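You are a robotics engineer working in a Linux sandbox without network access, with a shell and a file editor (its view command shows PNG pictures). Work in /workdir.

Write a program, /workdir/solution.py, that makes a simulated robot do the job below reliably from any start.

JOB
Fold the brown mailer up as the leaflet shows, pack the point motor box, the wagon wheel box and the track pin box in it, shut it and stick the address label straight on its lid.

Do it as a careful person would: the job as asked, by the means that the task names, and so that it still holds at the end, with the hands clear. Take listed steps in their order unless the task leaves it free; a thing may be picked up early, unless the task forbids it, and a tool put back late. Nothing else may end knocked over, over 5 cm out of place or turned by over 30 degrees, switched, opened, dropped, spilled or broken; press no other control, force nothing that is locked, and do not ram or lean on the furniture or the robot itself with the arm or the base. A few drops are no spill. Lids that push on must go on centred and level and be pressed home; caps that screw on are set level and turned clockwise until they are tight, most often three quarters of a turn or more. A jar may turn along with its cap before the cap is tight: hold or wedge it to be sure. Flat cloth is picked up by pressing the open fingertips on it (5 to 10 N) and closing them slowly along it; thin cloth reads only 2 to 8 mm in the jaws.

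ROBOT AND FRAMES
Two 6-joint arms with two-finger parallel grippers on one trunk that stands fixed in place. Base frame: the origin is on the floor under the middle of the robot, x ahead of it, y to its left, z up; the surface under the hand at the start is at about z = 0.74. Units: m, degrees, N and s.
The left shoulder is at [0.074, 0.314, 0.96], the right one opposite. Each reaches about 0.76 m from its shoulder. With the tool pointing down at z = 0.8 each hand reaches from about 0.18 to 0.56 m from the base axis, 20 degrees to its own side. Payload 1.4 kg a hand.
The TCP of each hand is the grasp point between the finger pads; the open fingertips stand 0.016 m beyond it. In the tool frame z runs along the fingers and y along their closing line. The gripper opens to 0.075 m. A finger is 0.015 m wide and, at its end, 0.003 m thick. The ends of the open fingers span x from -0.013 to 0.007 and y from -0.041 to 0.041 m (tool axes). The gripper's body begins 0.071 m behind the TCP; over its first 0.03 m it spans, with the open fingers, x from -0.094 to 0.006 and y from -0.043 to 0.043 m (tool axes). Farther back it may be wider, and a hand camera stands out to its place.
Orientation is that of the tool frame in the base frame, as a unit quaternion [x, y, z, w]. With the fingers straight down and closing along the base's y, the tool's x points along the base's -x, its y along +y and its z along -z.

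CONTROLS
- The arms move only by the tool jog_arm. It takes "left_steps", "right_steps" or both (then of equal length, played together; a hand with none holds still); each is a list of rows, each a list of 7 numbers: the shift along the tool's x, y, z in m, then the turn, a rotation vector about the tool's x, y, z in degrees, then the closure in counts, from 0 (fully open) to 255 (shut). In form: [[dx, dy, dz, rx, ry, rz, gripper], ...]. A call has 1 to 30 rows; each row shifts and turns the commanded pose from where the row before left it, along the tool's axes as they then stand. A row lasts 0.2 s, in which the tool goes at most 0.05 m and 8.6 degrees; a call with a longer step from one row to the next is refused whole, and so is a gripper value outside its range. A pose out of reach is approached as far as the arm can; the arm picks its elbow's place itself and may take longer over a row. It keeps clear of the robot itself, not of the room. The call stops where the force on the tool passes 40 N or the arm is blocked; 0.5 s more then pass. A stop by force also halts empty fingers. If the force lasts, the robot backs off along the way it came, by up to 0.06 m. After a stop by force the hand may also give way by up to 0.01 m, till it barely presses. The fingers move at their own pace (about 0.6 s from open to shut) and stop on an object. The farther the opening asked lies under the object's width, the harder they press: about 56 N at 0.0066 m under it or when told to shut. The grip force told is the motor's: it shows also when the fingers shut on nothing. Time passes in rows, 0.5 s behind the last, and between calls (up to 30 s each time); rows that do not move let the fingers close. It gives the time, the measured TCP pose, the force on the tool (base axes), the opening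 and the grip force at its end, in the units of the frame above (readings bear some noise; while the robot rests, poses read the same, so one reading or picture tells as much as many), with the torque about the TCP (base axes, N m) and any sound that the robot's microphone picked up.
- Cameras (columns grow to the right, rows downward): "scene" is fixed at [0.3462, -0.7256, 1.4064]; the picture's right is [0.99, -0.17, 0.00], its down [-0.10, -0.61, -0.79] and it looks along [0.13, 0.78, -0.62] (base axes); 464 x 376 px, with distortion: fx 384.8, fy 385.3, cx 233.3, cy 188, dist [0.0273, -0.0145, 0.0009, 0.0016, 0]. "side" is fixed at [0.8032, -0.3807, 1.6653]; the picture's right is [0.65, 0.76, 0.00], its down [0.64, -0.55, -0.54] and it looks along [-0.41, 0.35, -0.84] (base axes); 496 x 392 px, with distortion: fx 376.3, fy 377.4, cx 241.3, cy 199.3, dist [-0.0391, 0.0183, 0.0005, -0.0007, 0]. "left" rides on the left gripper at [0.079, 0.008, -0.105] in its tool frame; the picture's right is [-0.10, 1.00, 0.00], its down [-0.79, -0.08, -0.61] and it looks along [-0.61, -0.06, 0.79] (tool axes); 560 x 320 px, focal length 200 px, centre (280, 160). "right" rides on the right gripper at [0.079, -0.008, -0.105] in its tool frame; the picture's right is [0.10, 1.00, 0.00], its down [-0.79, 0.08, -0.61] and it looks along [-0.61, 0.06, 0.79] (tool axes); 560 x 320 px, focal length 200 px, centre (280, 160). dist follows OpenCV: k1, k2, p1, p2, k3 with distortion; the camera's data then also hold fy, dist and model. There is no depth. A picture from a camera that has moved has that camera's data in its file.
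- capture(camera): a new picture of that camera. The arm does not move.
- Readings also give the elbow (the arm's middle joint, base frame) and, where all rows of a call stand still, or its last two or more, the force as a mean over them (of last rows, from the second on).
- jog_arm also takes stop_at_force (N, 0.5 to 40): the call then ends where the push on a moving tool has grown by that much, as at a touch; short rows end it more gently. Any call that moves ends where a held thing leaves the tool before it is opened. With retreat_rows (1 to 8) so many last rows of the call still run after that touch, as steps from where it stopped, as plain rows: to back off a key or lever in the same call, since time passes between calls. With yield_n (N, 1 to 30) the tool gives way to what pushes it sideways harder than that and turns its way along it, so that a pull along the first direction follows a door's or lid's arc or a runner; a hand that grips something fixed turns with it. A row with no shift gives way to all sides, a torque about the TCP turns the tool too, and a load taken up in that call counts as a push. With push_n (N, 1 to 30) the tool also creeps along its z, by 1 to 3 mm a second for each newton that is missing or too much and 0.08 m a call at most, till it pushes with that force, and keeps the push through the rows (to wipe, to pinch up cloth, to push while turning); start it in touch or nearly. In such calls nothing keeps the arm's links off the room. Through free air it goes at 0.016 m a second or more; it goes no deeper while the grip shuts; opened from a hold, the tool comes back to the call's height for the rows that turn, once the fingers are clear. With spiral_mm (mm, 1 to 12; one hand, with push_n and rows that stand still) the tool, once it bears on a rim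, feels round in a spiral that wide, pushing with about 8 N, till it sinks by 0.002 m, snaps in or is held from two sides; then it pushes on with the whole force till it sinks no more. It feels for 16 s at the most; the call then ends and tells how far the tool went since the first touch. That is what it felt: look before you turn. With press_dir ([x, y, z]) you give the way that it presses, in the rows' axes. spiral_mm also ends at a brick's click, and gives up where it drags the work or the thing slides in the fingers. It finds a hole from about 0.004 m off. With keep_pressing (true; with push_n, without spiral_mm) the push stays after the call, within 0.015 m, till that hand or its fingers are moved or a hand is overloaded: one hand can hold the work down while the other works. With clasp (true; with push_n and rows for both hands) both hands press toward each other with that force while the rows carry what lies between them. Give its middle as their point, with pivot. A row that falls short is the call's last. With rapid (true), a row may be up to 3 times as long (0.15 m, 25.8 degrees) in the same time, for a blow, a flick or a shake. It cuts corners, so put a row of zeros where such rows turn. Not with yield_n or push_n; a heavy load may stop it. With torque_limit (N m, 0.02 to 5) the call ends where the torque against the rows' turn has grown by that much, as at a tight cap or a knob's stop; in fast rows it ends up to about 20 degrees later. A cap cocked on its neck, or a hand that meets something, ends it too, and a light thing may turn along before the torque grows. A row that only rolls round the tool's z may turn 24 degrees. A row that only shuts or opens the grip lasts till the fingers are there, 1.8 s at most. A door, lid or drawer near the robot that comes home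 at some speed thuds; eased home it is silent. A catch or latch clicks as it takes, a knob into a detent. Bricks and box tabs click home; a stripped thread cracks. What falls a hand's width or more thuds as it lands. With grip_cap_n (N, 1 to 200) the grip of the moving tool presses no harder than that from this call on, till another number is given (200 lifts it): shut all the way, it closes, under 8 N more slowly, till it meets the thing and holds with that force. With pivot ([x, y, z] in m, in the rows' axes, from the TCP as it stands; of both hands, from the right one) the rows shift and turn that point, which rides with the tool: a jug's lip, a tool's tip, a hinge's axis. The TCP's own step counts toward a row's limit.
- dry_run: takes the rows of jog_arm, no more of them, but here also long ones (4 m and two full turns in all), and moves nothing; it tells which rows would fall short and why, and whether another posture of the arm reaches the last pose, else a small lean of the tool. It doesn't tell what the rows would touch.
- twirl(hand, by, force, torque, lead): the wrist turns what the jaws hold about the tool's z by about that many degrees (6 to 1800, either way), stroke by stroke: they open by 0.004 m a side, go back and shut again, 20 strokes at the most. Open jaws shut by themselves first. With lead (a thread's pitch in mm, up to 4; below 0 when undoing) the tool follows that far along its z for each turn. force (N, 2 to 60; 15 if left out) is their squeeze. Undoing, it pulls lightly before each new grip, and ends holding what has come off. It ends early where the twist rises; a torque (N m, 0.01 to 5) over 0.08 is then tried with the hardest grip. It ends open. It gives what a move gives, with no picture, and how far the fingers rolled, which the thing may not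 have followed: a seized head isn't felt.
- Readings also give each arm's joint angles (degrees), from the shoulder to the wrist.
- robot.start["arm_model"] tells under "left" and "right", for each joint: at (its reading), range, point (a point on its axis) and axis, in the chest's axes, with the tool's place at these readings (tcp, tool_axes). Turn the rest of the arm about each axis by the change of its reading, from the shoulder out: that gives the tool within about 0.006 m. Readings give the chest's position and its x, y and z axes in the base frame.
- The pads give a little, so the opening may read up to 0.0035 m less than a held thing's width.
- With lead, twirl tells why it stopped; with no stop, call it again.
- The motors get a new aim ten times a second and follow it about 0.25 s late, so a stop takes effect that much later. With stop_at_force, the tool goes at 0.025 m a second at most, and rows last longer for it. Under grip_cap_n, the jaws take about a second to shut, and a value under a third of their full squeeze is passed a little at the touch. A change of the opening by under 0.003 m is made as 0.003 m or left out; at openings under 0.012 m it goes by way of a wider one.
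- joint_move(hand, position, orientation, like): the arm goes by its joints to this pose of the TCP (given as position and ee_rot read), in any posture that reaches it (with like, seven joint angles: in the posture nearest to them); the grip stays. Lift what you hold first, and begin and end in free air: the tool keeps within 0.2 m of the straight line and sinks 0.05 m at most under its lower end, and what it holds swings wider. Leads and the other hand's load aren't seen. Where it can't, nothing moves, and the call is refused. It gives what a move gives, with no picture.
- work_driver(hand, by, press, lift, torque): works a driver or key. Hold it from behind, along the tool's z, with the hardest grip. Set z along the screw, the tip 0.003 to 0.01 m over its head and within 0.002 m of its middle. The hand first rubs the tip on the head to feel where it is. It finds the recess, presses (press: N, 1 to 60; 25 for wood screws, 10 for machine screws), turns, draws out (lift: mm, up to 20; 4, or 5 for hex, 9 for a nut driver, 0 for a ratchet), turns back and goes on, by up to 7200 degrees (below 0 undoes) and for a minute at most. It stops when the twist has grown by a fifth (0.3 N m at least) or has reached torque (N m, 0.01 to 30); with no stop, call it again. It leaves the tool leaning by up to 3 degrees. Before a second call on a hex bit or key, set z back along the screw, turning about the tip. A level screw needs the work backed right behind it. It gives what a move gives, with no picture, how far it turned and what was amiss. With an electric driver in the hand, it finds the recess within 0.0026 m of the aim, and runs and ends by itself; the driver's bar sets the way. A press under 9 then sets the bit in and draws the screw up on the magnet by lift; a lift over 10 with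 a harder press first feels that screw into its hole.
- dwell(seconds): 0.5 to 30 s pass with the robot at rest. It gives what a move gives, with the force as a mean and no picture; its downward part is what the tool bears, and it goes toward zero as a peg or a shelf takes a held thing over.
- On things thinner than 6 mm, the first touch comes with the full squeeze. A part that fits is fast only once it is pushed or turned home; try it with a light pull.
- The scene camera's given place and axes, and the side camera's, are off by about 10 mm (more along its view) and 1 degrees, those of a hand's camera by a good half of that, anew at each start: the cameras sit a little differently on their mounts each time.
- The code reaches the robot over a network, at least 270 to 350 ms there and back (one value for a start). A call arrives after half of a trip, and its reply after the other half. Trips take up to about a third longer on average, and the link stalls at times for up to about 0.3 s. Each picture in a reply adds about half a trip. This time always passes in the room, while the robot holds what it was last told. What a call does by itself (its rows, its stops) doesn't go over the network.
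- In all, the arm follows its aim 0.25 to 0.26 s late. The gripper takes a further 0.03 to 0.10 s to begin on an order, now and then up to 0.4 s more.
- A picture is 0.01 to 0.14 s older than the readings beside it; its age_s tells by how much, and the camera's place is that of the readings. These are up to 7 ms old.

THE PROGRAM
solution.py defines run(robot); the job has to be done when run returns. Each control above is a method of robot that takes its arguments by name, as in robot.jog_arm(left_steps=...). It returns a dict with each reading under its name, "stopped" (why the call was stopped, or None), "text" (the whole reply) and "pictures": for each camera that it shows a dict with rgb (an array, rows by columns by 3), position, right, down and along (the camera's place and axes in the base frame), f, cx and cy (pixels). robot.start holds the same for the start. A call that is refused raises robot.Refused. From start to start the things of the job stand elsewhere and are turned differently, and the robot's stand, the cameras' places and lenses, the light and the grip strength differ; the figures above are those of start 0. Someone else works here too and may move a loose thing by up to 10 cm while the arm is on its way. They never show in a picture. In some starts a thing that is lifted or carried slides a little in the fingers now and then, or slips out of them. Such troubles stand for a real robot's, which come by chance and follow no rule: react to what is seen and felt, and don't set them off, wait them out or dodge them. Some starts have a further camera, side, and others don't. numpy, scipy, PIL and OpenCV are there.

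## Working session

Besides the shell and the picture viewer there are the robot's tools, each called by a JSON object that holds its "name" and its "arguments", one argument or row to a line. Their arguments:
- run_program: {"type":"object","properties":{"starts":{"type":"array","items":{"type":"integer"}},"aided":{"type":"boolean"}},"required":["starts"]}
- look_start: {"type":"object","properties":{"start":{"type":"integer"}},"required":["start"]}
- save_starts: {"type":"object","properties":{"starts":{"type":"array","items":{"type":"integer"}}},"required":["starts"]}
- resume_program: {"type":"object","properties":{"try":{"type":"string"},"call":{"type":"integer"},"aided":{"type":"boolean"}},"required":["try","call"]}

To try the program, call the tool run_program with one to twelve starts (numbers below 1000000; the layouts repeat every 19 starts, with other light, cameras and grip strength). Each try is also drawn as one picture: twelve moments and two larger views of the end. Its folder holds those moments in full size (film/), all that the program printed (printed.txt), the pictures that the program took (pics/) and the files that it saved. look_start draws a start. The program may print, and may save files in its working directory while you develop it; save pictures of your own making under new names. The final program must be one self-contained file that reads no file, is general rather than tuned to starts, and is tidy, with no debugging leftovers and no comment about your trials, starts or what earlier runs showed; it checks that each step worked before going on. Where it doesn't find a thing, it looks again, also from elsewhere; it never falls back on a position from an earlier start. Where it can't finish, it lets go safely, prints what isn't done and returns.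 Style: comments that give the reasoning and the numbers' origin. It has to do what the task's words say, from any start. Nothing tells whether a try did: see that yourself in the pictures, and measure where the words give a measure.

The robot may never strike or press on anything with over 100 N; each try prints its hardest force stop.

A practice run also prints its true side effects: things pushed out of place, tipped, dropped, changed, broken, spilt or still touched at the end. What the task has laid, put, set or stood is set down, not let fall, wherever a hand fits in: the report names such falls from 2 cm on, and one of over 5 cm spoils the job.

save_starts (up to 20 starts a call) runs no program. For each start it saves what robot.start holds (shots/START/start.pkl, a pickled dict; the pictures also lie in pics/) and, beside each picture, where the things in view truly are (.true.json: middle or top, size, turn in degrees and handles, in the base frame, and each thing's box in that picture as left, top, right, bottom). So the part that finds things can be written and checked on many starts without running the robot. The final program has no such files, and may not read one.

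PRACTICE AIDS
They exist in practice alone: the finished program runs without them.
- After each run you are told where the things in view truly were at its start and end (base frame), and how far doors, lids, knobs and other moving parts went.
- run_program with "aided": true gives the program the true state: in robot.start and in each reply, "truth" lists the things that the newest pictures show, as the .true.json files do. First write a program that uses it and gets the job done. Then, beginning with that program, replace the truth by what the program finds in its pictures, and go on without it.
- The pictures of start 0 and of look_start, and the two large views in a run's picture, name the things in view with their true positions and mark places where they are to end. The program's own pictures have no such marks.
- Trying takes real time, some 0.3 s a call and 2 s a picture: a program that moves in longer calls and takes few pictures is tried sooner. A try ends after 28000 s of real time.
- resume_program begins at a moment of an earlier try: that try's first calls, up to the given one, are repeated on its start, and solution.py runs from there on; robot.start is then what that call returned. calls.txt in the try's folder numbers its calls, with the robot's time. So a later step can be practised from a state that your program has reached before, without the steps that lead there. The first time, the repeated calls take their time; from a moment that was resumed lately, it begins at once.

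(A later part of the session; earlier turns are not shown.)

```bash
cd /workdir; cat src/a_geom.py src/b_arm.py
```

```text
import re
from copy import copy
from functools import cache
from itertools import product

import cv2
import numpy as np
from scipy.sparse.csgraph import dijkstra
from scipy.spatial import ConvexHull
from scipy.spatial.transform import Rotation

# Lengths are in mm and angles in degrees unless a name says otherwise; poses are 4 x 4 matrices.
TABLE = 740.0                       # height of the table top, from the task
HANDS = ("left", "right")
SIDE = {"left": 1, "right": -1}     # sign of y on each hand's own side
UP = np.array([0.0, 0.0, 1.0])


class Trouble(Exception):
    """A step did not work."""


class Defeat(Exception):
    """A step did not work however often it was tried."""


# ---------------------------------------------------------------- poses

def unit(v):
    v = np.asarray(v, float)
    return v / np.maximum(np.linalg.norm(v, axis=-1, keepdims=True), 1e-12)


def turn(vector):
    """Rotation matrix of a rotation vector in degrees."""
    return cv2.Rodrigues(np.radians(np.asarray(vector, float)))[0]


def turn_of(R):
    """Rotation vector, in degrees, of a rotation matrix."""
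    return np.degrees(cv2.Rodrigues(np.ascontiguousarray(R[:3, :3]))[0][:, 0])


def cross(a, b):
    """Like np.cross, which is slow on small arrays."""
    a, b = np.asarray(a), np.asarray(b)
    return a[..., [1, 2, 0]] * b[..., [2, 0, 1]] - a[..., [2, 0, 1]] * b[..., [1, 2, 0]]


def pose(p=(0, 0, 0), R=np.eye(3)):
    T = np.eye(4)
    T[:3, :3], T[:3, 3] = R, p
    return T


def shift(x):
    """Pose of three shifts and a rotation vector."""
    return pose(x[:3], turn(x[3:6]))


def about(point, axis, angle):
    R = turn(np.multiply(axis, angle))
    return pose(point - R @ point, R)


def inverse(T):
    return pose(-T[:3, :3].T @ T[:3, 3], T[:3, :3].T)


def carry(T, points):
    return np.asarray(points, float) @ T[:3, :3].T + T[:3, 3]


def gap(A, B):
    """Shift and turn (outer axes) that lead from pose A to pose B."""
    return np.r_[B[:3, 3] - A[:3, 3], turn_of(B[:3, :3] @ A[:3, :3].T)]


def between(A, B, t):
    d = gap(A, B) * t
    return pose(A[:3, 3] + d[:3], turn(d[3:]) @ A[:3, :3])


def level(x, y, yaw, z=TABLE):
    return pose((x, y, z), turn((0, 0, yaw)))


def yaw_of(T):
    return np.degrees(np.arctan2(T[1, 0], T[0, 0]))


def wrap(angle, period=360.0):
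    return (angle + period / 2) % period - period / 2


def sind(a):
    return np.sin(np.radians(a))


def cosd(a):
    return np.cos(np.radians(a))


def slopes(f, x, step=0.02):
    """Value and Jacobian of f at x, by forward differences."""
    y = f(x)
    return y, np.stack([(f(x + step * e) - y) / step for e in np.eye(len(x))], -1)


# ---------------------------------------------------------------- solids

def block(x, y, z):
    return np.array([(a, b, c) for a in x for b in y for c in z], float)


class Solid:
    """Convex pieces, kept as their faces' planes and as points along their edges."""

    def __init__(self, pieces, spacing=7.0):
        self.pieces, planes, points = pieces, [], []
        for piece in pieces:
            hull = ConvexHull(piece)
            planes.append(np.unique(hull.equations.round(4), axis=0))
            for face, plane, others in zip(hull.simplices, hull.equations, hull.neighbors):
                for k in range(3):
                    a, b = face[k - 1], face[k - 2]
                    if plane[:3] @ hull.equations[others[k], :3] < 0.99:
                        a, b = piece[min(a, b)], piece[max(a, b)]
                        points.append(np.linspace(a, b, 2 + int(np.linalg.norm(b - a) / spacing)))
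        self.planes, self.firsts = np.vstack(planes), np.cumsum([0] + [len(p) for p in planes[:-1]])
        self.points = np.unique(np.vstack(points).round(1), axis=0)
        self.middle = (self.points.min(0) + self.points.max(0)) / 2
        self.radius = np.linalg.norm(self.points - self.middle, axis=1).max()

    def distance(self, points):
        """A lower bound on each point's distance, exact in front of a face; below zero inside."""
        return np.maximum.reduceat(self.planes[:, :3] @ points.T + self.planes[:, 3:], self.firsts).min(0)


def clearance(a, A, b, B):
    """Room between the solids a and b at the poses A and B."""
    T = inverse(B) @ A
    far = np.linalg.norm(carry(T, a.middle) - b.middle) - a.radius - b.radius
    if far > 25:
        return far
    return min(b.distance(carry(T, a.points)).min(), a.distance(carry(inverse(T), b.points)).min())


# ---------------------------------------------------------------- cameras

class View:
    """One picture with its lens and the camera's pose (x right, y down, z along)."""

    def __init__(self, picture):
        self.rgb = np.asarray(picture["rgb"], np.uint8)
        axes = np.array([picture["right"], picture["down"], picture["along"]], float).T
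        self.told = pose(np.multiply(picture["position"], 1000), Rotation.from_matrix(axes).as_matrix())
        self.pose = self.told
        self.f = np.array([picture["f"], picture.get("fy", picture["f"])], float)
        self.centre = np.array([picture["cx"], picture["cy"]], float)
        self.dist = np.asarray(picture.get("dist", np.zeros(5)), float)
        self.smooth = cv2.GaussianBlur(self.rgb.astype(np.float32), (0, 0), 0.7)
        self.hidden = np.zeros(self.rgb.shape[:2], np.uint8)   # pixels that the robot covers
        self.hand = None

    def balance(self, grey):
        """Note, as logarithms, how much redder, bluer and brighter each pixel is than the table's grey."""
        self.even = (self.smooth + 3) * np.exp(-np.float32(grey))
        r, g, b = np.moveaxis(np.log(self.even), -1, 0)
        self.red, self.blue, self.light = r - g, b - g, g

    def table_grey(self):
        """The table's colour under this camera's cast: most of the top is bare, and the rest is mostly redder."""
        top = block(range(300, 650, 10), range(-500, 500, 10), [TABLE])
        colours = np.log(self.sample(self.pixels(top[self.sees(top)])[None])[0] + 3)
        redness = colours[:, 0] - colours[:, 2]
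        return np.median(colours[abs(redness - np.percentile(redness, 25)) < 0.06], axis=0)

    def pixels(self, points, camera=None):
        q = carry(inverse(self.pose if camera is None else camera), points)
        n = q[..., :2] / np.maximum(q[..., 2:], 1.0)
        if self.dist.any():
            k1, k2, p1, p2, k3 = self.dist[:5]
            x, y = n[..., 0], n[..., 1]
            r2 = np.minimum(x * x + y * y, 1.5)    # the polynomial folds back far outside the picture
            k = 1 + r2 * (k1 + r2 * (k2 + r2 * k3))
            n = np.stack([x * k + 2 * p1 * x * y + p2 * (r2 + 2 * x * x),
                          y * k + p1 * (r2 + 2 * y * y) + 2 * p2 * x * y], -1)
        return n * self.f + self.centre

    def depth(self, points):
        return (np.asarray(points, float) - self.pose[:3, 3]) @ self.pose[:3, 2]

    def sample(self, uv, image=None):
        uv = np.clip(uv, -1e4, 1e4).astype(np.float32)
        flat = uv.reshape(-1, uv.shape[-2], 2)
        image = self.smooth if image is None else image
        out = cv2.remap(image, flat[..., 0], flat[..., 1], cv2.INTER_LINEAR, borderMode=cv2.BORDER_REPLICATE)
        return out.reshape(uv.shape[:-1] + image.shape[2:])

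    def shows(self, uv, margin=2):
        """Which of these pixels lie in the picture and are not covered by the robot."""
        h, w = self.hidden.shape
        inside = (uv[..., 0] > margin) & (uv[..., 0] < w - 1 - margin)
        inside &= (uv[..., 1] > margin) & (uv[..., 1] < h - 1 - margin)
        ij = np.clip(np.round(uv), 0, [w - 1, h - 1]).astype(int)
        return inside & (self.hidden[ij[..., 1], ij[..., 0]] == 0)

    def sees(self, points):
        return (self.depth(points) > 25) & self.shows(self.pixels(points))


# ---------------------------------------------------------------- the arms

JOINTS = [0, 1, 3, 4, 5, 6]         # the third of the seven readings is no joint
TIP = np.array([3.0, 0.0, 16.0])    # middle of the shut fingertips' end, in the tool frame
OPEN = 75.0

# A finger as its own camera sees it (x, thickness, z): tip, kink and shoulder on the straight
# edge that faces the camera, then two points of the sloping edge behind.
FINGER = np.array([[7.7, 1.6, 10.6], [7.7, 6.3, -15.5], [7.6, 23.9, -57.5], [-1.7, -1.1, 13.6], [-36.8, 0.4, -26.1]])

# What the readings leave out, six numbers each: joint offsets, sag per N m of weight, shift and
# turn of the arm's foot, shift and turn of the camera's mount. The spreads follow the task's text.
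ERROR_SPREAD = np.array([1.5, 1.5, 1.5, 1.5, 1.5, 1.5, 0.01, 0.1, 0.2, 1.0, 1.0, 1.0,
                         4, 4, 4, 1, 1, 1, 5, 5, 5, 0.5, 0.5, 0.5])


# Degrees that each joint lags its command per N m of load, as the force readings give it.
GIVE = np.array([0.2, 0.14, 0.15, 2.4, 2.7, 3.5])


def hand_parts(opening):
    """The hand as convex pieces in the tool frame: fingers, body, motor, camera stalk, camera."""
    parts = []
    for s in (1, -1):
        end = [(8, 0, 16), (-2, 0, 16), (8, 2, 16), (-2, 2, 16)]
        kink = [(8, 0, -13), (-27, 0, -13), (8, 6.5, -13), (-27, 4, -13)]
        root = [(8, 0, -56), (-66, 0, -56), (8, 24, -56), (-66, 20, -56)]
        foot = [(8, 0, -72), (-92, 0, -72), (8, 25, -72), (-92, 25, -72)]
        for a, b in ((end, kink), (kink, root), (root, foot)):
            parts.append((np.array(a + b, float) + (0, opening / 2, 0)) * (1, s, 1))
    ring = [(-44 + 30 * cosd(a), 30 * sind(a), z) for a in range(0, 360, 45) for z in (-101, -200)]
    return parts + [block((-94, 8), (-45, 45), (-101, -66)), np.array(ring),
                    block((-20, 85), (-6, 6), (-122, -108)), block((70, 102), (-20, 20), (-130, -98))]


@cache
def hand_solids(opening):
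    """Fingers and the rest of the hand; openings come in whole mm."""
    parts = hand_parts(opening)
    return Solid(parts[:6]), Solid(parts[6:], 12)


class Arm:
    """One arm: its kinematics as read, and the errors that turn a reading into the true pose."""

    def __init__(self, name, start):
        self.name, self.side = name, SIDE[name]
        model, chest = start["arm_model"][name], np.array(start["chest position"]) * 1000
        self.axes = unit(np.array(model["axis"])[JOINTS])
        self.points = np.array(model["point"])[JOINTS] * 1000 + chest
        self.at = np.array(model["at"], float)[JOINTS]
        self.limits = np.array(model["range"], float)[JOINTS]
        tool_axes = Rotation.from_matrix(np.array(model["tool_axes"]).T).as_matrix()
        self.tool = pose(np.array(model["tcp"]) * 1000 + chest, tool_axes)
        self.lens = inverse(self.tool) @ View(start["pictures"][name]).told
        self.twists = np.zeros((6, 4, 4))
        self.twists[:, :3, :3] = cross(np.eye(3), self.axes[:, None])
        self.twists[:, :3, 3] = cross(self.points, self.axes)
        self.errors = np.zeros(24)
        self.trim = np.eye(4)       # what the last look or touch added; it holds near that posture only
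        self.load = None            # a carried thing's solid and its pose in the tool frame
        self.take(start)
        self.command, self.aim_q = self.read, self.q
        self.grip = self.opening

    def take(self, reply):
        """Note the readings of a reply."""
        n = self.name
        self.q = np.array(reply[n + "_joint angles"], float)[JOINTS]
        self.read = pose(np.array(reply[n + "_position"]) * 1000, self.chain(self.q)[0][:3, :3])
        self.force = np.array(reply.get(n + "_mean force", reply[n + "_ft_force"]), float)
        self.opening = reply[n + "_gripper_width"] * 1000
        self.squeeze = reply[n + "_grasp_force"]

    def chain(self, q):
        """Tool pose, joint axes and points on them at the joint angles q."""
        angles = (q - self.at)[:, None, None]
        T = np.eye(4) + sind(angles) * self.twists + (1 - cosd(angles)) * self.twists @ self.twists
        for k in range(1, 6):
            T[k] = T[k - 1] @ T[k]
        R = T[:, :3, :3]
        return T[5] @ self.tool, (R @ self.axes[..., None])[..., 0], (R @ self.points[..., None])[..., 0] + T[:, :3, 3]

    def weight(self, q):
        """Torque of the links' weight on each joint, with rough masses for an arm of this size."""
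        T, axes, at = self.chain(q)
        middles = np.array([at[0], (at[1] + at[2]) / 2, (at[2] + at[3]) / 2, at[4], at[5], carry(T, (-35, 0, -110))])
        newtons = np.triu(np.tile([0, 14.0, 10.0, 4.5, 4.0, 7.0], (6, 1)))
        levers = (newtons @ middles - newtons.sum(1)[:, None] * at) / 1000
        return (cross(levers, -UP) * axes).sum(1)

    def true(self, q, errors=None, weight=None):
        e = self.errors if errors is None else errors
        weight = self.weight(q) if weight is None else weight
        foot = pose(self.points[0]) @ shift(e[12:18]) @ pose(-self.points[0])
        return self.trim @ foot @ self.chain(q + e[:6] + e[6:12] * weight)[0]

    def mount(self, errors=None):
        e = self.errors if errors is None else errors
        return pose(TIP, turn(e[21:24])) @ pose(e[18:21] - TIP) @ self.lens    # turned about the tips, which it sees

    def now(self):
        """True tool pose; the position reading is finer than the joint readings, so it is kept."""
        T = self.true(self.q)
        T[:3, 3] += self.read[:3, 3] - self.chain(self.q)[0][:3, 3]
        return T

    def solve(self, target, q):
        """Joint readings that bring the tool truly to the target, and what is then still amiss (mm)."""
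        q, scale = np.array(q, float), np.r_[1, 1, 1, 3, 3, 3]   # a degree counts like 3 mm
        for _ in range(40):
            miss = gap(self.true(q), target) * scale
            if miss @ miss < 0.003:
                break
            T, axes, at = self.chain(q)
            J = np.r_[cross(axes, T[:3, 3] - at).T * np.pi / 180, 3 * axes.T]
            free = np.ones(6, bool)
            for _ in range(2):      # a joint at its end drops out, the others make up for it
                step = np.linalg.solve((J * free).T @ (J * free) + 0.003 * np.eye(6), (J * free).T @ miss)
                free &= (q + step > self.low() - 1e-6) | (q > self.low() + 0.01)
                free &= (q + step < self.high() + 1e-6) | (q < self.high() - 0.01)
            before, q = q, np.clip(q + step * min(1, 25 / max(abs(step).max(), 1e-9)), self.low(), self.high())
            if abs(q - before).max() < 0.003:
                break
        return q, np.linalg.norm(miss)

    def low(self):
        return np.maximum(self.limits[:, 0] + 1.5, [-180, -90, 22, -90, 0, -180])   # the elbow is straight at 14

    def high(self):
        return self.limits[:, 1] - (1.5, 1.5, 1.5, 5, 1.5, 1.5)      # the wrist needs a command beyond its reading

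    def reach(self, target):
        """Like solve, from a seed that faces the target."""
        way = target[:2, 3] - self.points[0, :2]
        first = -self.side * np.degrees(np.arctan2(way[1], way[0]))
        return min((self.solve(target, [first, 40, 70, 55, 90, roll]) for roll in (-60, 60)), key=lambda r: r[1])

    def pressing(self, target, force, on=TIP):
        """The command under which the tool stands at the target and presses there with this force (N)."""
        q = self.solve(target, self.aim_q)[0]
        T, axes, at = self.chain(q)
        torque = cross(axes, (carry(T, on) - at) / 1000) @ force
        return target @ inverse(T) @ self.chain(q + GIVE * torque)[0]

    def links(self, q):
        """The links from the shoulder to the wrist as a string of balls: their middles and radii."""
        T, _, at = self.chain(q)
        ends = [*at[1:5], carry(T, (-44, 0, -167))]
        return (np.vstack([np.linspace(a, b, n) for a, b, n in zip(ends, ends[1:], (8, 9, 3, 3))]),
                np.repeat([45, 48, 38, 36], (8, 9, 3, 3)))

    def shape(self, q=None, opening=None):
        """The whole arm as convex pieces in the base frame."""
        q = self.q if q is None else q
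        T, _, at = self.chain(q)
        true = self.true(q)
        parts = [carry(true, p) for p in hand_parts(self.opening if opening is None else opening)]
        ball = np.r_[np.eye(3), -np.eye(3), block((-.58, .58), (-.58, .58), (-.58, .58))]
        wrist = carry(T, (-44, 0, -167))
        for a, b, radius in ((at[0], at[1], 55), (at[1], at[2], 50), (at[2], at[3], 62), (at[3], at[4], 48), (at[4], wrist, 48)):
            parts.append(np.r_[a + radius * ball, b + radius * ball] + true[:3, 3] - T[:3, 3])
        return parts


def tool(point, lean=(0, 0), facing=0.0, on=TIP):
    """Tool pose with its point `on` at `point`.

    The fingers hang down with the camera behind them, are turned by `facing` about the vertical,
    and then leant so that they point toward the level vector `lean` by as many degrees as it is long.
    """
    R = turn((lean[1], -lean[0], 0)) @ turn((0, 0, facing)) @ np.diag([-1.0, 1.0, -1.0])
    return pose(np.asarray(point, float) - R @ np.asarray(on, float), R)


def fork(point, roll=0.0, pitch=0.0, facing=0.0, on=TIP):
    """Like tool, but pitched forward within the jaws' plane, then rolled to the left, then turned."""
    R = turn((0, 0, facing)) @ turn((roll, 0, 0)) @ turn((0, -pitch, 0)) @ np.diag([-1.0, 1.0, -1.0])
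    return pose(np.asarray(point, float) - R @ np.asarray(on, float), R)


def astride(point, along, camera):
    """Tool pose with the fingertips at `point`, the fingers `along` and the camera on that side of them."""
    z = unit(along)
    y = unit(cross(z, np.asarray(camera, float)))
    R = np.array([cross(y, z), y, z]).T
    return pose(np.asarray(point, float) - R @ TIP, R)


def raised(T, height):
    return pose((0, 0, height)) @ T


def withdrawn(T, distance):
    return T @ pose((0, 0, -distance))


class Rig:
    """Moves the hands through true poses and takes pictures."""

    def __init__(self, robot):
        self.robot = robot
        self.arms = {h: Arm(h, robot.start) for h in HANDS}
        self.fixed = {c: np.zeros(6) for c in ("scene", "side") if c in robot.start["pictures"]}
        self.reply, self.greys = robot.start, {}

    def note(self, reply):
        self.reply = reply
        for arm in self.arms.values():
            arm.take(reply)
        return reply

    def look(self, camera):
        view = View(self.robot.capture(camera=camera)["pictures"][camera])
        view.name = camera
        if camera in self.arms:
            arm = self.arms[camera]
            view.hand, view.q, view.opening = camera, arm.q, arm.opening
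            view.rest = inverse(arm.chain(arm.q)[0]) @ view.told @ inverse(arm.lens)    # what the joint readings round off
            view.pose = arm.true(arm.q) @ view.rest @ arm.mount()
        else:
            view.pose = view.told @ shift(self.fixed[camera])
        for arm in self.arms.values():
            for part in arm.shape()[:8 if arm.name == camera else None]:
                cover(view, part)
        cover(view, STAND.pieces[0])
        view.hidden = cv2.dilate(view.hidden, np.ones((7, 7), np.uint8))
        if camera not in self.greys:
            self.greys[camera] = view.table_grey()
        view.balance(self.greys[camera])
        return view

    def play(self, paths, may_stop=False, **options):
        """Run paths of (joint readings, opening), one entry a row; returns why it stopped, if it did and may."""
        count = max(map(len, paths.values()))
        paths = {hand: path + path[-1:] * (count - len(path)) for hand, path in paths.items()}
        holding = any(arm.grip < arm.opening - 1 and arm.opening > 1 for arm in map(self.arms.get, paths))
        rows = {}
        for hand, path in paths.items():
            arm = self.arms[hand]
            poses = [arm.command] + [arm.chain(q)[0] for q, _ in path[:30]]
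            steps = [inverse(a) @ b for a, b in zip(poses, poses[1:])]
            rows[hand + "_steps"] = [[*map(float, step[:3, 3] / 1000), *map(float, turn_of(step)),
                                      int(round(255 * (1 - np.clip(opening / OPEN, 0, 1))))] for step, (_, opening) in zip(steps, path)]
        reply = self.note(self.robot.jog_arm(**rows, **options))
        stopped, done = reply["stopped"] or next((k for k in reply if "out of reach" in k), None), min(count, 30)
        for hand, path in paths.items():
            arm = self.arms[hand]
            arm.aim_q, arm.grip = path[done - 1]
            arm.command, arm.aim_q = (arm.read, arm.q) if stopped else (arm.chain(arm.aim_q)[0], arm.aim_q)
        if stopped and not reply["stopped"] and "at its end" in str(reply[stopped]):
            stopped = None      # the plans stay within the joints' ranges, so this is a matter of some mm
        if stopped and "left the tool" in stopped and not holding:
            # Card that has brushed both pads counts as held, so this stop is a false alarm.
            done, stopped = int(re.search(r"row (\d+)", stopped)[1]) - 1, None
            paths = {hand: self.thin(self.arms[hand], path[done:done + 1]) + path[done + 1:] for hand, path in paths.items()}
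            done = 0
        if stopped and not may_stop:
            raise Trouble(f"the move was stopped: {stopped}")
        if stopped or done == count:
            return stopped
        return self.play({hand: path[done:] for hand, path in paths.items()}, may_stop, **options)

    def plan(self, hand, keys, speed=120.0, spin=36.0, on=TIP, slack=6.0):
        """Rows that lead the point `on` in straight lines through the keys: poses or (pose, opening)."""
        arm = self.arms[hand]
        q, opening, at = arm.aim_q, arm.grip, arm.true(arm.aim_q) @ pose(on)
        path = []
        for key in keys:
            target, wanted = key if isinstance(key, tuple) else (key, opening)
            target = target @ pose(on)
            d = gap(at, target)
            count = int(np.ceil(max(np.linalg.norm(d[:3]) / min(speed, 200), np.linalg.norm(d[3:]) / spin, 0.01) * 5 - 0.01))
            for i in range(1, count + 1):
                q, miss = arm.solve(between(at, target, i / count) @ pose(-on), q)
                path.append((q, opening + (wanted - opening) * i / count))
            if miss > slack:
                raise Trouble(f"the {hand} hand cannot reach {np.round(target[:3, 3])}, by {miss:.0f} mm")
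            at, opening = target, wanted
        return self.thin(arm, path)

    @staticmethod
    def thin(arm, path):
        """Split rows that exceed the allowed 50 mm or 8.6 degrees, or swing a joint by over 12 degrees."""
        out, at, q0 = [], arm.command, arm.aim_q
        for q, opening in path:
            for count in range(max(int(np.ceil(abs(q - q0).max() / 12)), 1), 200):
                steps = [q0 + (q - q0) * i / count for i in range(1, count + 1)]
                poses = [at] + [arm.chain(step)[0] for step in steps]
                gaps = np.array([gap(a, b) for a, b in zip(poses, poses[1:])]).reshape(-1, 2, 3)
                if (np.linalg.norm(gaps, axis=2) < (48, 8.3)).all():
                    break
            out += [(step, opening) for step in steps]
            at, q0 = poses[-1], q
        return out

    def go(self, hand, *keys, speed=120.0, on=TIP, slack=6.0, **options):
        return self.play({hand: self.plan(hand, keys, speed, on=on, slack=slack)}, **options)

    def both(self, keys, speed, slack=6.0):
        return self.play({hand: self.plan(hand, mine, speed, slack=slack) for hand, mine in keys.items()})

    def wait(self, seconds):
        self.note(self.robot.dwell(seconds=seconds))

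    def bear(self, hand, force):
        """Lower or raise the command until the hand bears down with this force; it takes about 3 N a mm."""
        arm = self.arms[hand]
        for _ in range(6):
            miss = force - arm.force[2]
            if abs(miss) < 1 + 0.12 * force:
                return
            self.go(hand, raised(arm.true(arm.aim_q), -np.clip(miss / 3, -4, 4)), speed=25)
        raise Trouble(f"the {hand} hand feels nothing to bear on")

    def touch(self, hand, target, on=TIP, force=6.0):
        """Set the point `on` down where the target has it touch, and take the height felt for the true one."""
        arm = self.arms[hand]
        self.go(hand, arm.pressing(target, -force * UP, on), speed=25, on=on)
        self.bear(hand, force)
        error = carry(target, on)[2] - carry(arm.now(), on)[2]
        arm.trim = raised(arm.trim, error)
        arm.aim_q = arm.solve(arm.pressing(arm.now(), -arm.force[2] * UP, on), arm.q)[0]
        arm.command = arm.chain(arm.aim_q)[0]
        return error

    def settle(self, hand, within=0.8, tries=3):
        """In free air, take out what the joints' friction has left between command and reading."""
        arm = self.arms[hand]
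        wanted, q = arm.chain(arm.aim_q)[0], arm.aim_q
        for _ in range(tries):
            miss = gap(arm.read @ pose(TIP), wanted @ pose(TIP))
            if np.linalg.norm(miss[:3]) < within and np.linalg.norm(miss[3:]) < 1:
                break
            arm.command, arm.aim_q = arm.read, arm.q
            self.play({hand: self.thin(arm, [(q, arm.grip)])})

    def grasp(self, hand, opening, **options):
        return self.play({hand: [(self.arms[hand].aim_q, opening)]}, **options)

    def pinch(self, hand, least, most):
        """Shut the jaws and check by their opening that they hold what they should."""
        self.grasp(hand, 0)
        if not least <= self.arms[hand].opening <= most:
            raise Trouble(f"the {hand} hand has shut to {self.arms[hand].opening:.0f} mm, not on what it should hold")


def cover(view, part):
    """Mark the pixels that a convex piece covers; what lies behind the lens is cut off first."""
    depth = view.depth(part) - 5
    ahead, behind = part[depth > 0], part[depth <= 0]
    if len(ahead):
        t = (depth[depth > 0][:, None] / (depth[depth > 0][:, None] - depth[depth <= 0][None]))[..., None]
        cut = (ahead[:, None] + t * (behind[None] - ahead[:, None])).reshape(-1, 3)
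        uv = np.clip(view.pixels(np.r_[ahead, cut]), -2e4, 2e4)
        cv2.fillConvexPoly(view.hidden, cv2.convexHull(np.round(uv).astype(np.int32)), 1)
```

```bash
cd /workdir; cat src/c_mailer.py src/e_room.py src/f_job.py
```

```text
# ---------------------------------------------------------------- the mailer

# The mailer's frame lies on the table under the middle of its floor: x runs from the front wall
# to the lid, y to the left. The blank's measures are taken from pictures of it lying flat.
CARD = 3.0
HALF_X, HALF_Y = 56.5, 93.3         # the floor, crease to crease
WALL = 73.2                         # height of a wall, crease to crease
EAR_Y, LID_Y, LID = 90.0, 82.0, 110.0
STRIP, INNER = 6.8, 71.0            # the top and the inner leaf of a side wall


def mirrored(half):
    return half + [(x, -y) for x, y in half[::-1]]


def blank():
    """Panels as name: (parent, point on the crease, crease axis, convex outline), parents first."""
    mid, back, top = CARD / 2, HALF_X + WALL, HALF_Y + WALL
    panels = {"floor": (None, None, None, mirrored([(-HALF_X, HALF_Y), (HALF_X, HALF_Y)])),
              "front": ("floor", (-HALF_X, 0, mid), (0, 1, 0), mirrored([(-129.1, EAR_Y), (-HALF_X, EAR_Y)])),
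              "back": ("floor", (HALF_X, 0, mid), (0, -1, 0), mirrored([(HALF_X, EAR_Y), (back, EAR_Y)])),
              "lid": ("back", (back, 0, mid), (0, -1, 0), mirrored([(back, LID_Y), (back + LID, LID_Y)])),
              "tuck": ("lid", (back + LID, 0, mid), (0, -1, 0),
                       mirrored([(back + LID, 77.4), (290, 77.4), (302.6, 72.3), (307.9, 59.5)]))}
    ear = [(60.5, EAR_Y), (60.5, 142.1), (111.5, 142.1), (126.3, 118), (127.3, EAR_Y)]
    wing = [(133, LID_Y), (138, 100), (151, 121.5), (165, 134.5), (181, 146), (211, 146), (234, LID_Y)]
    for hand, s in SIDE.items():
        for name, parent, y, outline in (
                ("front ear", "front", EAR_Y, [(-x, y) for x, y in ear]),
                ("back ear", "back", EAR_Y, ear),
                ("outer", "floor", HALF_Y, [(-58, HALF_Y), (-58, top), (58, top), (58, HALF_Y)]),
                ("top", hand + " outer", top, [(-53, top), (-53, top + STRIP), (53, top + STRIP), (53, top)]),
                ("inner", hand + " top", top + STRIP, [(-52.7, top + STRIP), (-51.8, top + STRIP + INNER),
                                                       (51.8, top + STRIP + INNER), (52.7, top + STRIP)]),
                ("wing", "lid", LID_Y, wing)):
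            panels[f"{hand} {name}"] = (parent, (0, s * y, mid), (s, 0, 0), [(a, s * b) for a, b in outline])
    # Outlines run anticlockwise, so that an edge's outward normal lies to its right.
    return {n: (p, None if c is None else np.array(c, float), a,
                cv2.convexHull(np.array(o, np.float32))[:, 0].astype(float)) for n, (p, c, a, o) in panels.items()}


PANELS = blank()
CREASES = [n for n in PANELS if n != "floor"]
SLABS = {n: Solid([np.array([(*p, z) for p in panel[3] for z in (0, CARD)])]) for n, panel in PANELS.items()}


def unfold(angles):
    """Pose of every panel in the mailer's frame, from a dict of crease angles (flat where none is given)."""
    poses = {}
    for name, (parent, point, axis, _) in PANELS.items():
        poses[name] = np.eye(4) if parent is None else poses[parent] @ about(point, axis, angles.get(name, 0.0))
    return poses


# ---------------------------------------------------------------- keeping clear

# The stand that carries the arms, measured in the fixed cameras' pictures; it overhangs the table.
# The robot refuses poses that come within about 12 mm of it.
STAND = Solid([block((-100, 170), (-430, 430), (850, 880))], 25)


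class Posture:
    """An arm at given joint readings, with what is needed to measure its room."""

    def __init__(self, arm, q=None, opening=None):
        self.q = arm.aim_q if q is None else q
        self.tool = arm.true(self.q)
        self.solids = hand_solids(int(round(arm.grip if opening is None else opening)))
        self.balls, self.radii = arm.links(self.q)
        self.load = arm.load

    def from_body(self, solid, T, first=0):
        """Room between a solid and all of the arm but its fingers."""
        links = solid.distance(carry(inverse(T), self.balls[first:])) - self.radii[first:]
        return min(links.min(), clearance(self.solids[1], self.tool, solid, T))

    def from_fingers(self, solid, T):
        room = clearance(self.solids[0], self.tool, solid, T)
        return min(room, clearance(self.load[0], self.tool @ self.load[1], solid, T)) if self.load else room

    def from_arm(self, other):
        links = np.linalg.norm(self.balls[:, None] - other.balls, axis=2) - self.radii[:, None] - other.radii
        mine = [min(self.from_body(s, other.tool), self.from_fingers(s, other.tool)) for s in other.solids]
        theirs = [(s.distance(carry(inverse(self.tool), other.balls)) - other.radii).min() for s in self.solids]
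        return min(links.min(), *mine, *theirs)

    def room(self, things, other=None):
        """Room to everything, by name; a name that starts with "fingers" is the fingers' room."""
        lowest = [carry(self.tool, s.points)[:, 2].min() for s in self.solids]
        out = {"fingers table": lowest[0] - TABLE, "table": min(lowest[1], (self.balls[:, 2] - self.radii).min()) - TABLE,
               "stand": min(self.from_body(STAND, np.eye(4), 8), self.from_fingers(STAND, np.eye(4))) - 12}
        for name, (solid, T) in things.items():
            out[name], out["fingers " + name] = self.from_body(solid, T), self.from_fingers(solid, T)
        if other:
            out["other arm"] = self.from_arm(other)
        return out


def other_hand(hand):
    return HANDS[hand == "left"]


def panels_of(mailer):
    return {name: (SLABS[name], T) for name, T in zip(PANELS, mailer.panels)}


def route(arm, goal, opening, things, other, guard=0.0):
    """Joint readings that lead through free air from where the arm is to the goal's, or None.

    The stops on offer lie up, back and aside from both ends, on the arm's own side, and at random
    near those. The shortest way over them is tried, and a leg that is not free is struck out.
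    """
    def room(q):
        return np.array(list(Posture(arm, q, opening).room(things, other).values()))

    def far(a, b):
        return abs(a - b) @ [1, 1, 0.8, 0.4, 0.3, 0.2]      # about 8 mm of the hand's way a unit

    ends = [(q, room(q)) for q in (arm.aim_q, goal)]
    # The robot guards itself against its stand and its other arm, so there the margin only has to spare a refusal.
    margin = np.array([{"stand": guard, "other arm": 10 + guard}.get(n, 18) for n in Posture(arm).room(things, other)])

    def fits(q):
        """Near its ends a route may be as tight as they are; from there the margin grows."""
        return (room(q) >= np.min([margin] + [np.minimum(r, r / 2) - 2 + 0.5 * far(q, end) for end, r in ends], axis=0)).all()

    @cache
    def free(i, k):
        count = int(np.ceil(max(far(stops[i], stops[k]) / 2.5, 1)))
        return all(fits(stops[i] + (stops[k] - stops[i]) * n / count) for n in sorted(range(1, count), key=lambda n: -(n & -n)))

    def offers():
        """More and more stops: none, then the likely ones, then random ones."""
        yield []
        poses = [pose(distance * unit(way)) @ arm.true(q) for q, _ in ends for distance in (45, 130)
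                 for way in (UP, -arm.true(q)[:3, 2], (-1, arm.side, 1), (0, arm.side, 0.2))]
        yield ([arm.solve(T, ends[i // 8][0])[0] for i, T in enumerate(poses)]
               + [arm.reach(tool((x, y * arm.side, 940), (20, 0)))[0] for x, y in ((320, 240), (340, 400), (480, 420))])
        for _ in range(4):
            yield [np.clip(stops[i] + dice.normal(0, [10, 10, 12, 18, 18, 30]), arm.low(), arm.high())
                   for i in dice.integers(len(stops), size=25)]

    stops, dice = [arm.aim_q, goal], np.random.default_rng(0)
    for offer in offers():
        stops += filter(fits, offer)
        cost = (far(np.array(stops)[:, None], np.array(stops)) + 5) ** 2    # short legs are likelier to be free
        while (before := dijkstra(cost, indices=1, return_predecessors=True)[1])[0] > 0:
            way = [0]
            while way[-1] != 1:
                way.append(before[way[-1]])
            blocked = next((leg for leg in zip(way, way[1:]) if not free(*sorted(leg))), None)
            if not blocked:
                for i in range(len(way) - 2, 0, -1):
                    if free(*sorted((way[i - 1], way[i + 1]))):
                        del way[i]
                return [stops[i] for i in way[1:]]
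            cost[blocked] = cost[blocked[::-1]] = 0
    return None


# ---------------------------------------------------------------- what is known, and the basic moves

class Job:
    """What is known of the table, and the moves that every step is made of."""

    def __init__(self, robot):
        self.rig = Rig(robot)
        self.arms = self.rig.arms
        self.mailer = None
        self.edge = 0.0             # the table reaches at least this near the robot
        self.boxes, self.label, self.board, self.leaflet = other_things()
        self.rests = {}
        self.busy = set()           # hands that hold the mailer and must stay

    @property
    def frame(self):
        return self.mailer.frame

    @property
    def angles(self):
        return self.mailer.angles

    def expect(self, angles):
        self.mailer = self.mailer.folded(angles)

    def obstacles(self):
        things = (*self.boxes, self.label, self.board, self.leaflet)
        return {t.name: (t.solid, t.frame) for t in things if t.frame is not None}

    def world(self, mailer=None):
        return {**self.obstacles(), **(panels_of(mailer or self.mailer) if self.mailer else {})}

    def cameras(self, first=None):
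        return list(dict.fromkeys([first or "scene", *self.rig.fixed, *HANDS]))

    # ---- looking

    def see(self, first=None, ranges=None, least=1, doubt=2.0):
        """Fit the mailer anew, taking one camera after another until its place and the angles with these ranges are certain.

        What a hand's camera shows of that arm's error becomes its trim, so that hand and mailer
        agree where they are about to meet.
        """
        ranges, cameras = ranges or {}, self.cameras(first)
        views = [self.rig.look(camera) for camera in cameras[:least - 1]]
        for camera in cameras[least - 1:]:
            views.append(self.rig.look(camera))
            fit = measure(views, self.mailer, ranges)
            if fit.met > 70 and fit.share > 0.6 and all(fit.doubt[c] < doubt and fit.leads[c] > 10 for c in ranges):
                break
        else:
            if fit.share < 0.6:     # it has been pushed, or someone has moved it
                moved = max((fit_mailer(views, Mailer(frame, self.angles), (12, 12, 0, 0, 0, 5), only=~moved_by(ranges))
                             for frame in mailer_thing(self.mailer).places(views)), key=lambda f: f.score, default=fit)
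                fit = max(fit, measure(views, Mailer(moved.frame, self.angles), ranges), key=lambda f: f.score)
            if fit.share < 0.4 or fit.met < 60:
                raise Trouble("the mailer is not to be seen in the shape expected")
        for view, found in zip(views, fit.cameras):
            if view.hand and view.hand not in self.busy:
                self.arms[view.hand].trim = found @ inverse(view.pose) @ self.arms[view.hand].trim
        self.mailer = Mailer(fit.frame, {**self.angles, **{c: fit.angles[c] for name in ranges for c in alike(name, 0)}})
        return fit

    # ---- moving through free air

    def room(self, hand, q, opening):
        return Posture(self.arms[hand], q, opening).room(self.world(), Posture(self.arms[other_hand(hand)]))

    def travel(self, hand, target, opening=None, like=None):
        """Go round everything to a pose; the other hand makes way if it has to and is free to."""
        arm, other = self.arms[hand], other_hand(hand)
        opening = arm.grip if opening is None else opening
        if np.linalg.norm(gap(arm.true(arm.aim_q), target)) > 70:
            arm.trim = np.eye(4)
        goal, miss = arm.reach(target) if like is None else arm.solve(target, like)
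        if miss > 15:
            raise Trouble(f"the {hand} hand cannot reach {np.round(target[:3, 3])}")
        for guard in (0, 12, 24):
            way = None
            if self.room(hand, goal, opening)["other arm"] > 70 or other in self.busy or self.parked(other):
                way = route(arm, goal, max(opening, arm.grip), self.world(), Posture(self.arms[other]), guard)
            if way is None and other not in self.busy and not self.parked(other):
                self.park(other)
                continue
            if way is None:
                break
            stopped = self.rig.play({hand: self.rig.thin(arm, [(q, opening) for q in way])}, may_stop=True)
            if not stopped:
                return
            if "reach" not in stopped:
                raise Trouble(f"the {hand} arm was stopped on its way: {stopped}")
        raise Trouble(f"the {hand} hand finds no free way to {np.round(target[:3, 3])}")

    def rest(self, hand):
        """Where a hand waits: aside, facing the mailer, and hiding the least of it from the fixed cameras."""
        if hand not in self.rests:
            arm, k = self.arms[hand], SIDE[hand]
            eyes = np.array([View(self.rig.robot.start["pictures"][c]).told[:3, 3] for c in self.rig.fixed])[:, None, None]
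            rays = unit(block(range(280, 560, 40), range(-180, 181, 60), [780])[:, None] - eyes)

            def hidden(T):
                balls, radii = arm.links(arm.reach(T)[0])
                balls, radii = np.r_[balls, [carry(T, (-30, 0, -80))]], np.r_[radii, 70]
                return (np.linalg.norm(cross(rays, balls - eyes), axis=-1) < radii + 10).any(-1).mean()

            self.rests[hand] = min((tool((x, k * y, 950), (20 * cosd(facing), -20 * k * sind(facing)), -facing * k) for x, y, facing in
                                    ((320, 370, 65), (270, 470, 50), (200, 540, 30), (440, 400, 70))), key=lambda T: round(8 * hidden(T)))
        return self.rests[hand]

    def parked(self, hand):
        return np.linalg.norm(gap(self.arms[hand].now(), self.rest(hand))) < 50

    def park(self, *hands):
        for hand in hands or HANDS:
            if not self.parked(hand):
                self.travel(hand, self.rest(hand))

    def approach(self, hand, key, opening, like=None, **looking):
        """Go to the pose that `key` gives for the mailer as it then is, and look again from there."""
        for _ in range(3):
            target = key()
            self.travel(hand, target, opening, like)
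            self.see(hand, **looking)
            if np.linalg.norm(gap(target, key())) < 12:
                self.rig.go(hand, key(), slack=15)
                return self.rig.settle(hand)
        raise Trouble("the mailer does not stay where it was seen")

    def feasible(self, hand, options, opening, ignore=(), margin=8.0, spare=12.0):
        """The first of the options (value, [(pose, mailer), ...]) whose poses are clear and in reach with some to spare, else the best."""
        arm, rated = self.arms[hand], []
        for value, keys in options:
            worst, q = margin, arm.reach(keys[0][0])[0]
            for target, mailer in keys:
                q, miss = arm.solve(target, q)
                farther = arm.solve(pose(spare * unit((target[:3, 3] - arm.points[0]) * (1, 1, 0))) @ target, q)[1]
                room = Posture(arm, q, opening).room(self.world(mailer))
                worst = min(worst, margin - miss - farther / 3 + 0.5, *(v for n, v in room.items() if not n.startswith(("fingers table", *ignore))))
            if worst >= margin:
                return value
            rated.append((worst, value))
        return max(rated, key=lambda r: r[0])[1]

    # ---- holding and letting go

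    def hold(self, hand, spots, force, against, shapes=({},)):
        """Press the blank down with the shut fingertips, in a posture that leaves room for the other hand's poses."""
        arm, other, k = self.arms[hand], self.arms[other_hand(hand)], SIDE[hand]
        q = other.reach(against[0])[0]
        postures = [Posture(other, q := other.solve(T, q)[0], 50) for T in against]
        worlds = [self.world(self.mailer.folded(shape)) for shape in shapes]

        under = ["fingers table"] + ["fingers " + n for n, T in unfold({**self.angles, **shapes[0]}).items() if T[2, 2] > 0.999]

        def key(choice, z):
            inward, spot, forward, facing = choice
            return self.frame @ tool((*spot, z), (forward, -k * inward), -k * facing)

        def room(choice):
            q, miss = arm.reach(key(choice, 12))
            mine = Posture(arm, q, 0)
            rooms = [v + 12 * (n in under) for world in worlds for n, v in mine.room(world).items()]
            return min(20 - miss, *rooms, *(mine.from_arm(p) - 5 for p in postures))

        rated = []
        for choice in product((12, 25, 40), spots, (5, -5, 15), (0, 30, 60, 90)):
            rated.append((room(choice), choice))
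            if rated[-1][0] > 16:
                break
        choice = max(rated)[1]
        B_LOG("    hold", round(max(rated)[0]), choice)
        self.approach(hand, lambda: key(choice, 16), 0)
        self.busy.add(hand)
        self.rig.touch(hand, key(choice, CARD + 1), force=force)

    def lift(self, hand, height=25):
        here = self.arms[hand].now()
        self.rig.go(hand, here, raised(here, height), slack=30)
        self.busy.discard(hand)

    def release(self, hand, opening=16, distance=45):
        """Open the jaws and draw the fingers straight back."""
        self.rig.grasp(hand, opening, may_stop=True)
        self.rig.go(hand, withdrawn(self.arms[hand].true(self.arms[hand].aim_q), distance), slack=40)
        self.busy.discard(hand)

    def let_go(self):
        """After a mishap: free both hands and take them out of the way."""
        self.busy.clear()
        for hand, arm in self.arms.items():
            arm.load = None
            if not self.parked(hand):
                self.rig.go(hand, (arm.now(), min(arm.opening + 14, OPEN)), may_stop=True, slack=40)
                here = arm.now()

                def room(way):
                    return sum(min(self.room(hand, arm.solve(pose(t * way) @ here, arm.q)[0], arm.grip).values()) for t in (0.3, 0.6, 1))

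                ways = [45 * unit(a * UP - b * here[:3, 2] + (c, 0, 0)) for a, b, c in ((0.3, 1, 0), (1, 1, 0), (1, 0, 0), (1, 0, 0.7))]
                self.rig.go(hand, pose(max(ways, key=room)) @ here, speed=60, may_stop=True, slack=60)
        self.park()

    def insist(self, what, act, check, tries=4):
        """Act until the check says that it has worked."""
        upset = False
        for attempt in range(tries + 1):
            try:
                if upset:
                    self.let_go()
                if attempt and check():
                    return
                upset = False
                if attempt < tries:
                    act()
            except (Trouble, self.rig.robot.Refused) as trouble:
                print(f"{what}: {trouble}")
                upset = True
        raise Defeat(what)

    # ---- where to work

    def station(self, nominal, leeway, shapes=({},), hands=(), front=45.0):
        """A frame near the nominal (x, y, yaw) at which the mailer's shapes and these hand poses (in its frame) clear its neighbours.

        The table must reach `front` mm nearer than its middle. Where the mailer will do as it lies, that is the answer.
        """
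        outlines = [np.vstack([carry(T, SLABS[n].points[::3]) for n, T in unfold({**self.angles, **s}).items()]) for s in ({}, *shapes)]
        grips = [carry(T, solid.points[::3]) for T, opening in hands for solid in hand_solids(opening)]
        points, here = np.vstack(outlines + grips), np.r_[self.frame[:2, 3], yaw_of(self.frame)]

        def crowding(place, points, margin):
            return sum(max(margin - solid.distance(carry(inverse(T) @ level(*place), points)).min(), 0) ** 2
                       for solid, T in self.obstacles().values()) / 9

        def cost(place):
            on_the_way = sum(crowding(here + t * (place - here), outlines[0], 6) for t in (0.3, 0.65))
            return ((((place - nominal) / leeway) ** 2).sum() + crowding(place, points, 16) + on_the_way
                    + max(self.edge + front - place[0], 0) ** 2 / 16)

        moves = block(*[(-1, 0, 1)] * 3) * leeway
        place = min([here, *(nominal + 1.5 * moves)], key=cost)
        for scale in (1, 1, 0.5, 0.5, 0.25, 0.25):
            place = min(place + scale * moves, key=cost)
        return self.frame if cost(here) < cost(place) + 1.5 else level(*place)


# ---------------------------------------------------------------- the survey

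# Postures from which a hand looks at the blank: shift from the anchor, lean and facing (all for
# the left hand), and opening. They differ in every joint, so that each joint's error shows.
SIGHTS = (((0, 0, 170), (15, -15), -20, 75), ((-20, 50, 110), (0, 0), 0, 0), ((0, 150, 90), (5, -48), 0, 75),
          ((-10, 60, 110), (45, -10), 10, 75), ((40, -30, 110), (30, -10), 30, 0), ((0, 20, 100), (15, -15), -80, 75),
          ((-60, 0, 130), (20, 5), -120, 0), ((60, 40, 90), (35, -25), -40, 75))


def find_neighbours(job, views):
    """Find what lies round the mailer, so that it can be kept clear of."""
    views = [masked(view, job.mailer, PANELS) for view in views]
    for thing in (job.label, job.leaflet, *job.boxes, job.board):
        thing.find(views, least=0.3)


def survey(job):
    """Find the flat blank, and learn from it how the arms and cameras truly stand."""
    rig = job.rig
    job.park("left", "right")
    for _ in range(3):
        views = [rig.look(c) for c in job.cameras()]
        blank = mailer_thing(Mailer(np.eye(4)))
        if not blank.find(views, least=0.3):
            continue
        job.mailer = Mailer(blank.frame)
        job.label.find(views, least=0.2)
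        job.leaflet.find(views)
        sights = [sight(view, job.mailer) for view in views]
        anchor = np.clip(job.frame[:3, 3], (350, -30, TABLE), (400, 30, TABLE))
        for hand, k in SIDE.items():
            for (x, y, z), lean, facing, opening in SIGHTS:
                target = tool(anchor + (x, k * y, z), (lean[0], k * lean[1]), k * facing)
                q, miss = job.arms[hand].reach(target)
                if miss < 10 and min(job.room(hand, q, opening).values()) > 20:
                    job.travel(hand, target, opening)
                    sights.append(sight(rig.look(hand), job.mailer))
            job.park(hand)
        # The sightings fit together only if the blank has lain still meanwhile.
        again = sight(rig.look("scene"), job.mailer)
        if not sights[0] or not again or np.linalg.norm(inverse(again[1])[:3, 3] - inverse(sights[0][1])[:3, 3]) > 3:
            continue
        sights = [s for s in sights if s]
        if all(sum(s[0].hand == hand for s in sights) >= 4 for hand in HANDS):
            job.mailer = Mailer(calibrate(rig, sights, job.frame))
            for view, seen, _ in sights:
                view.pose = job.frame @ seen
            find_neighbours(job, [s[0] for s in sights])
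            # The blank lay with its nearest corner no more than about 20 mm over the table's edge.
            job.edge = min(carry(T, SLABS[n].points)[:, 0].min() for n, T in zip(PANELS, job.mailer.panels)) + 20
            return
    raise Trouble("the flat blank was not seen well enough")
```

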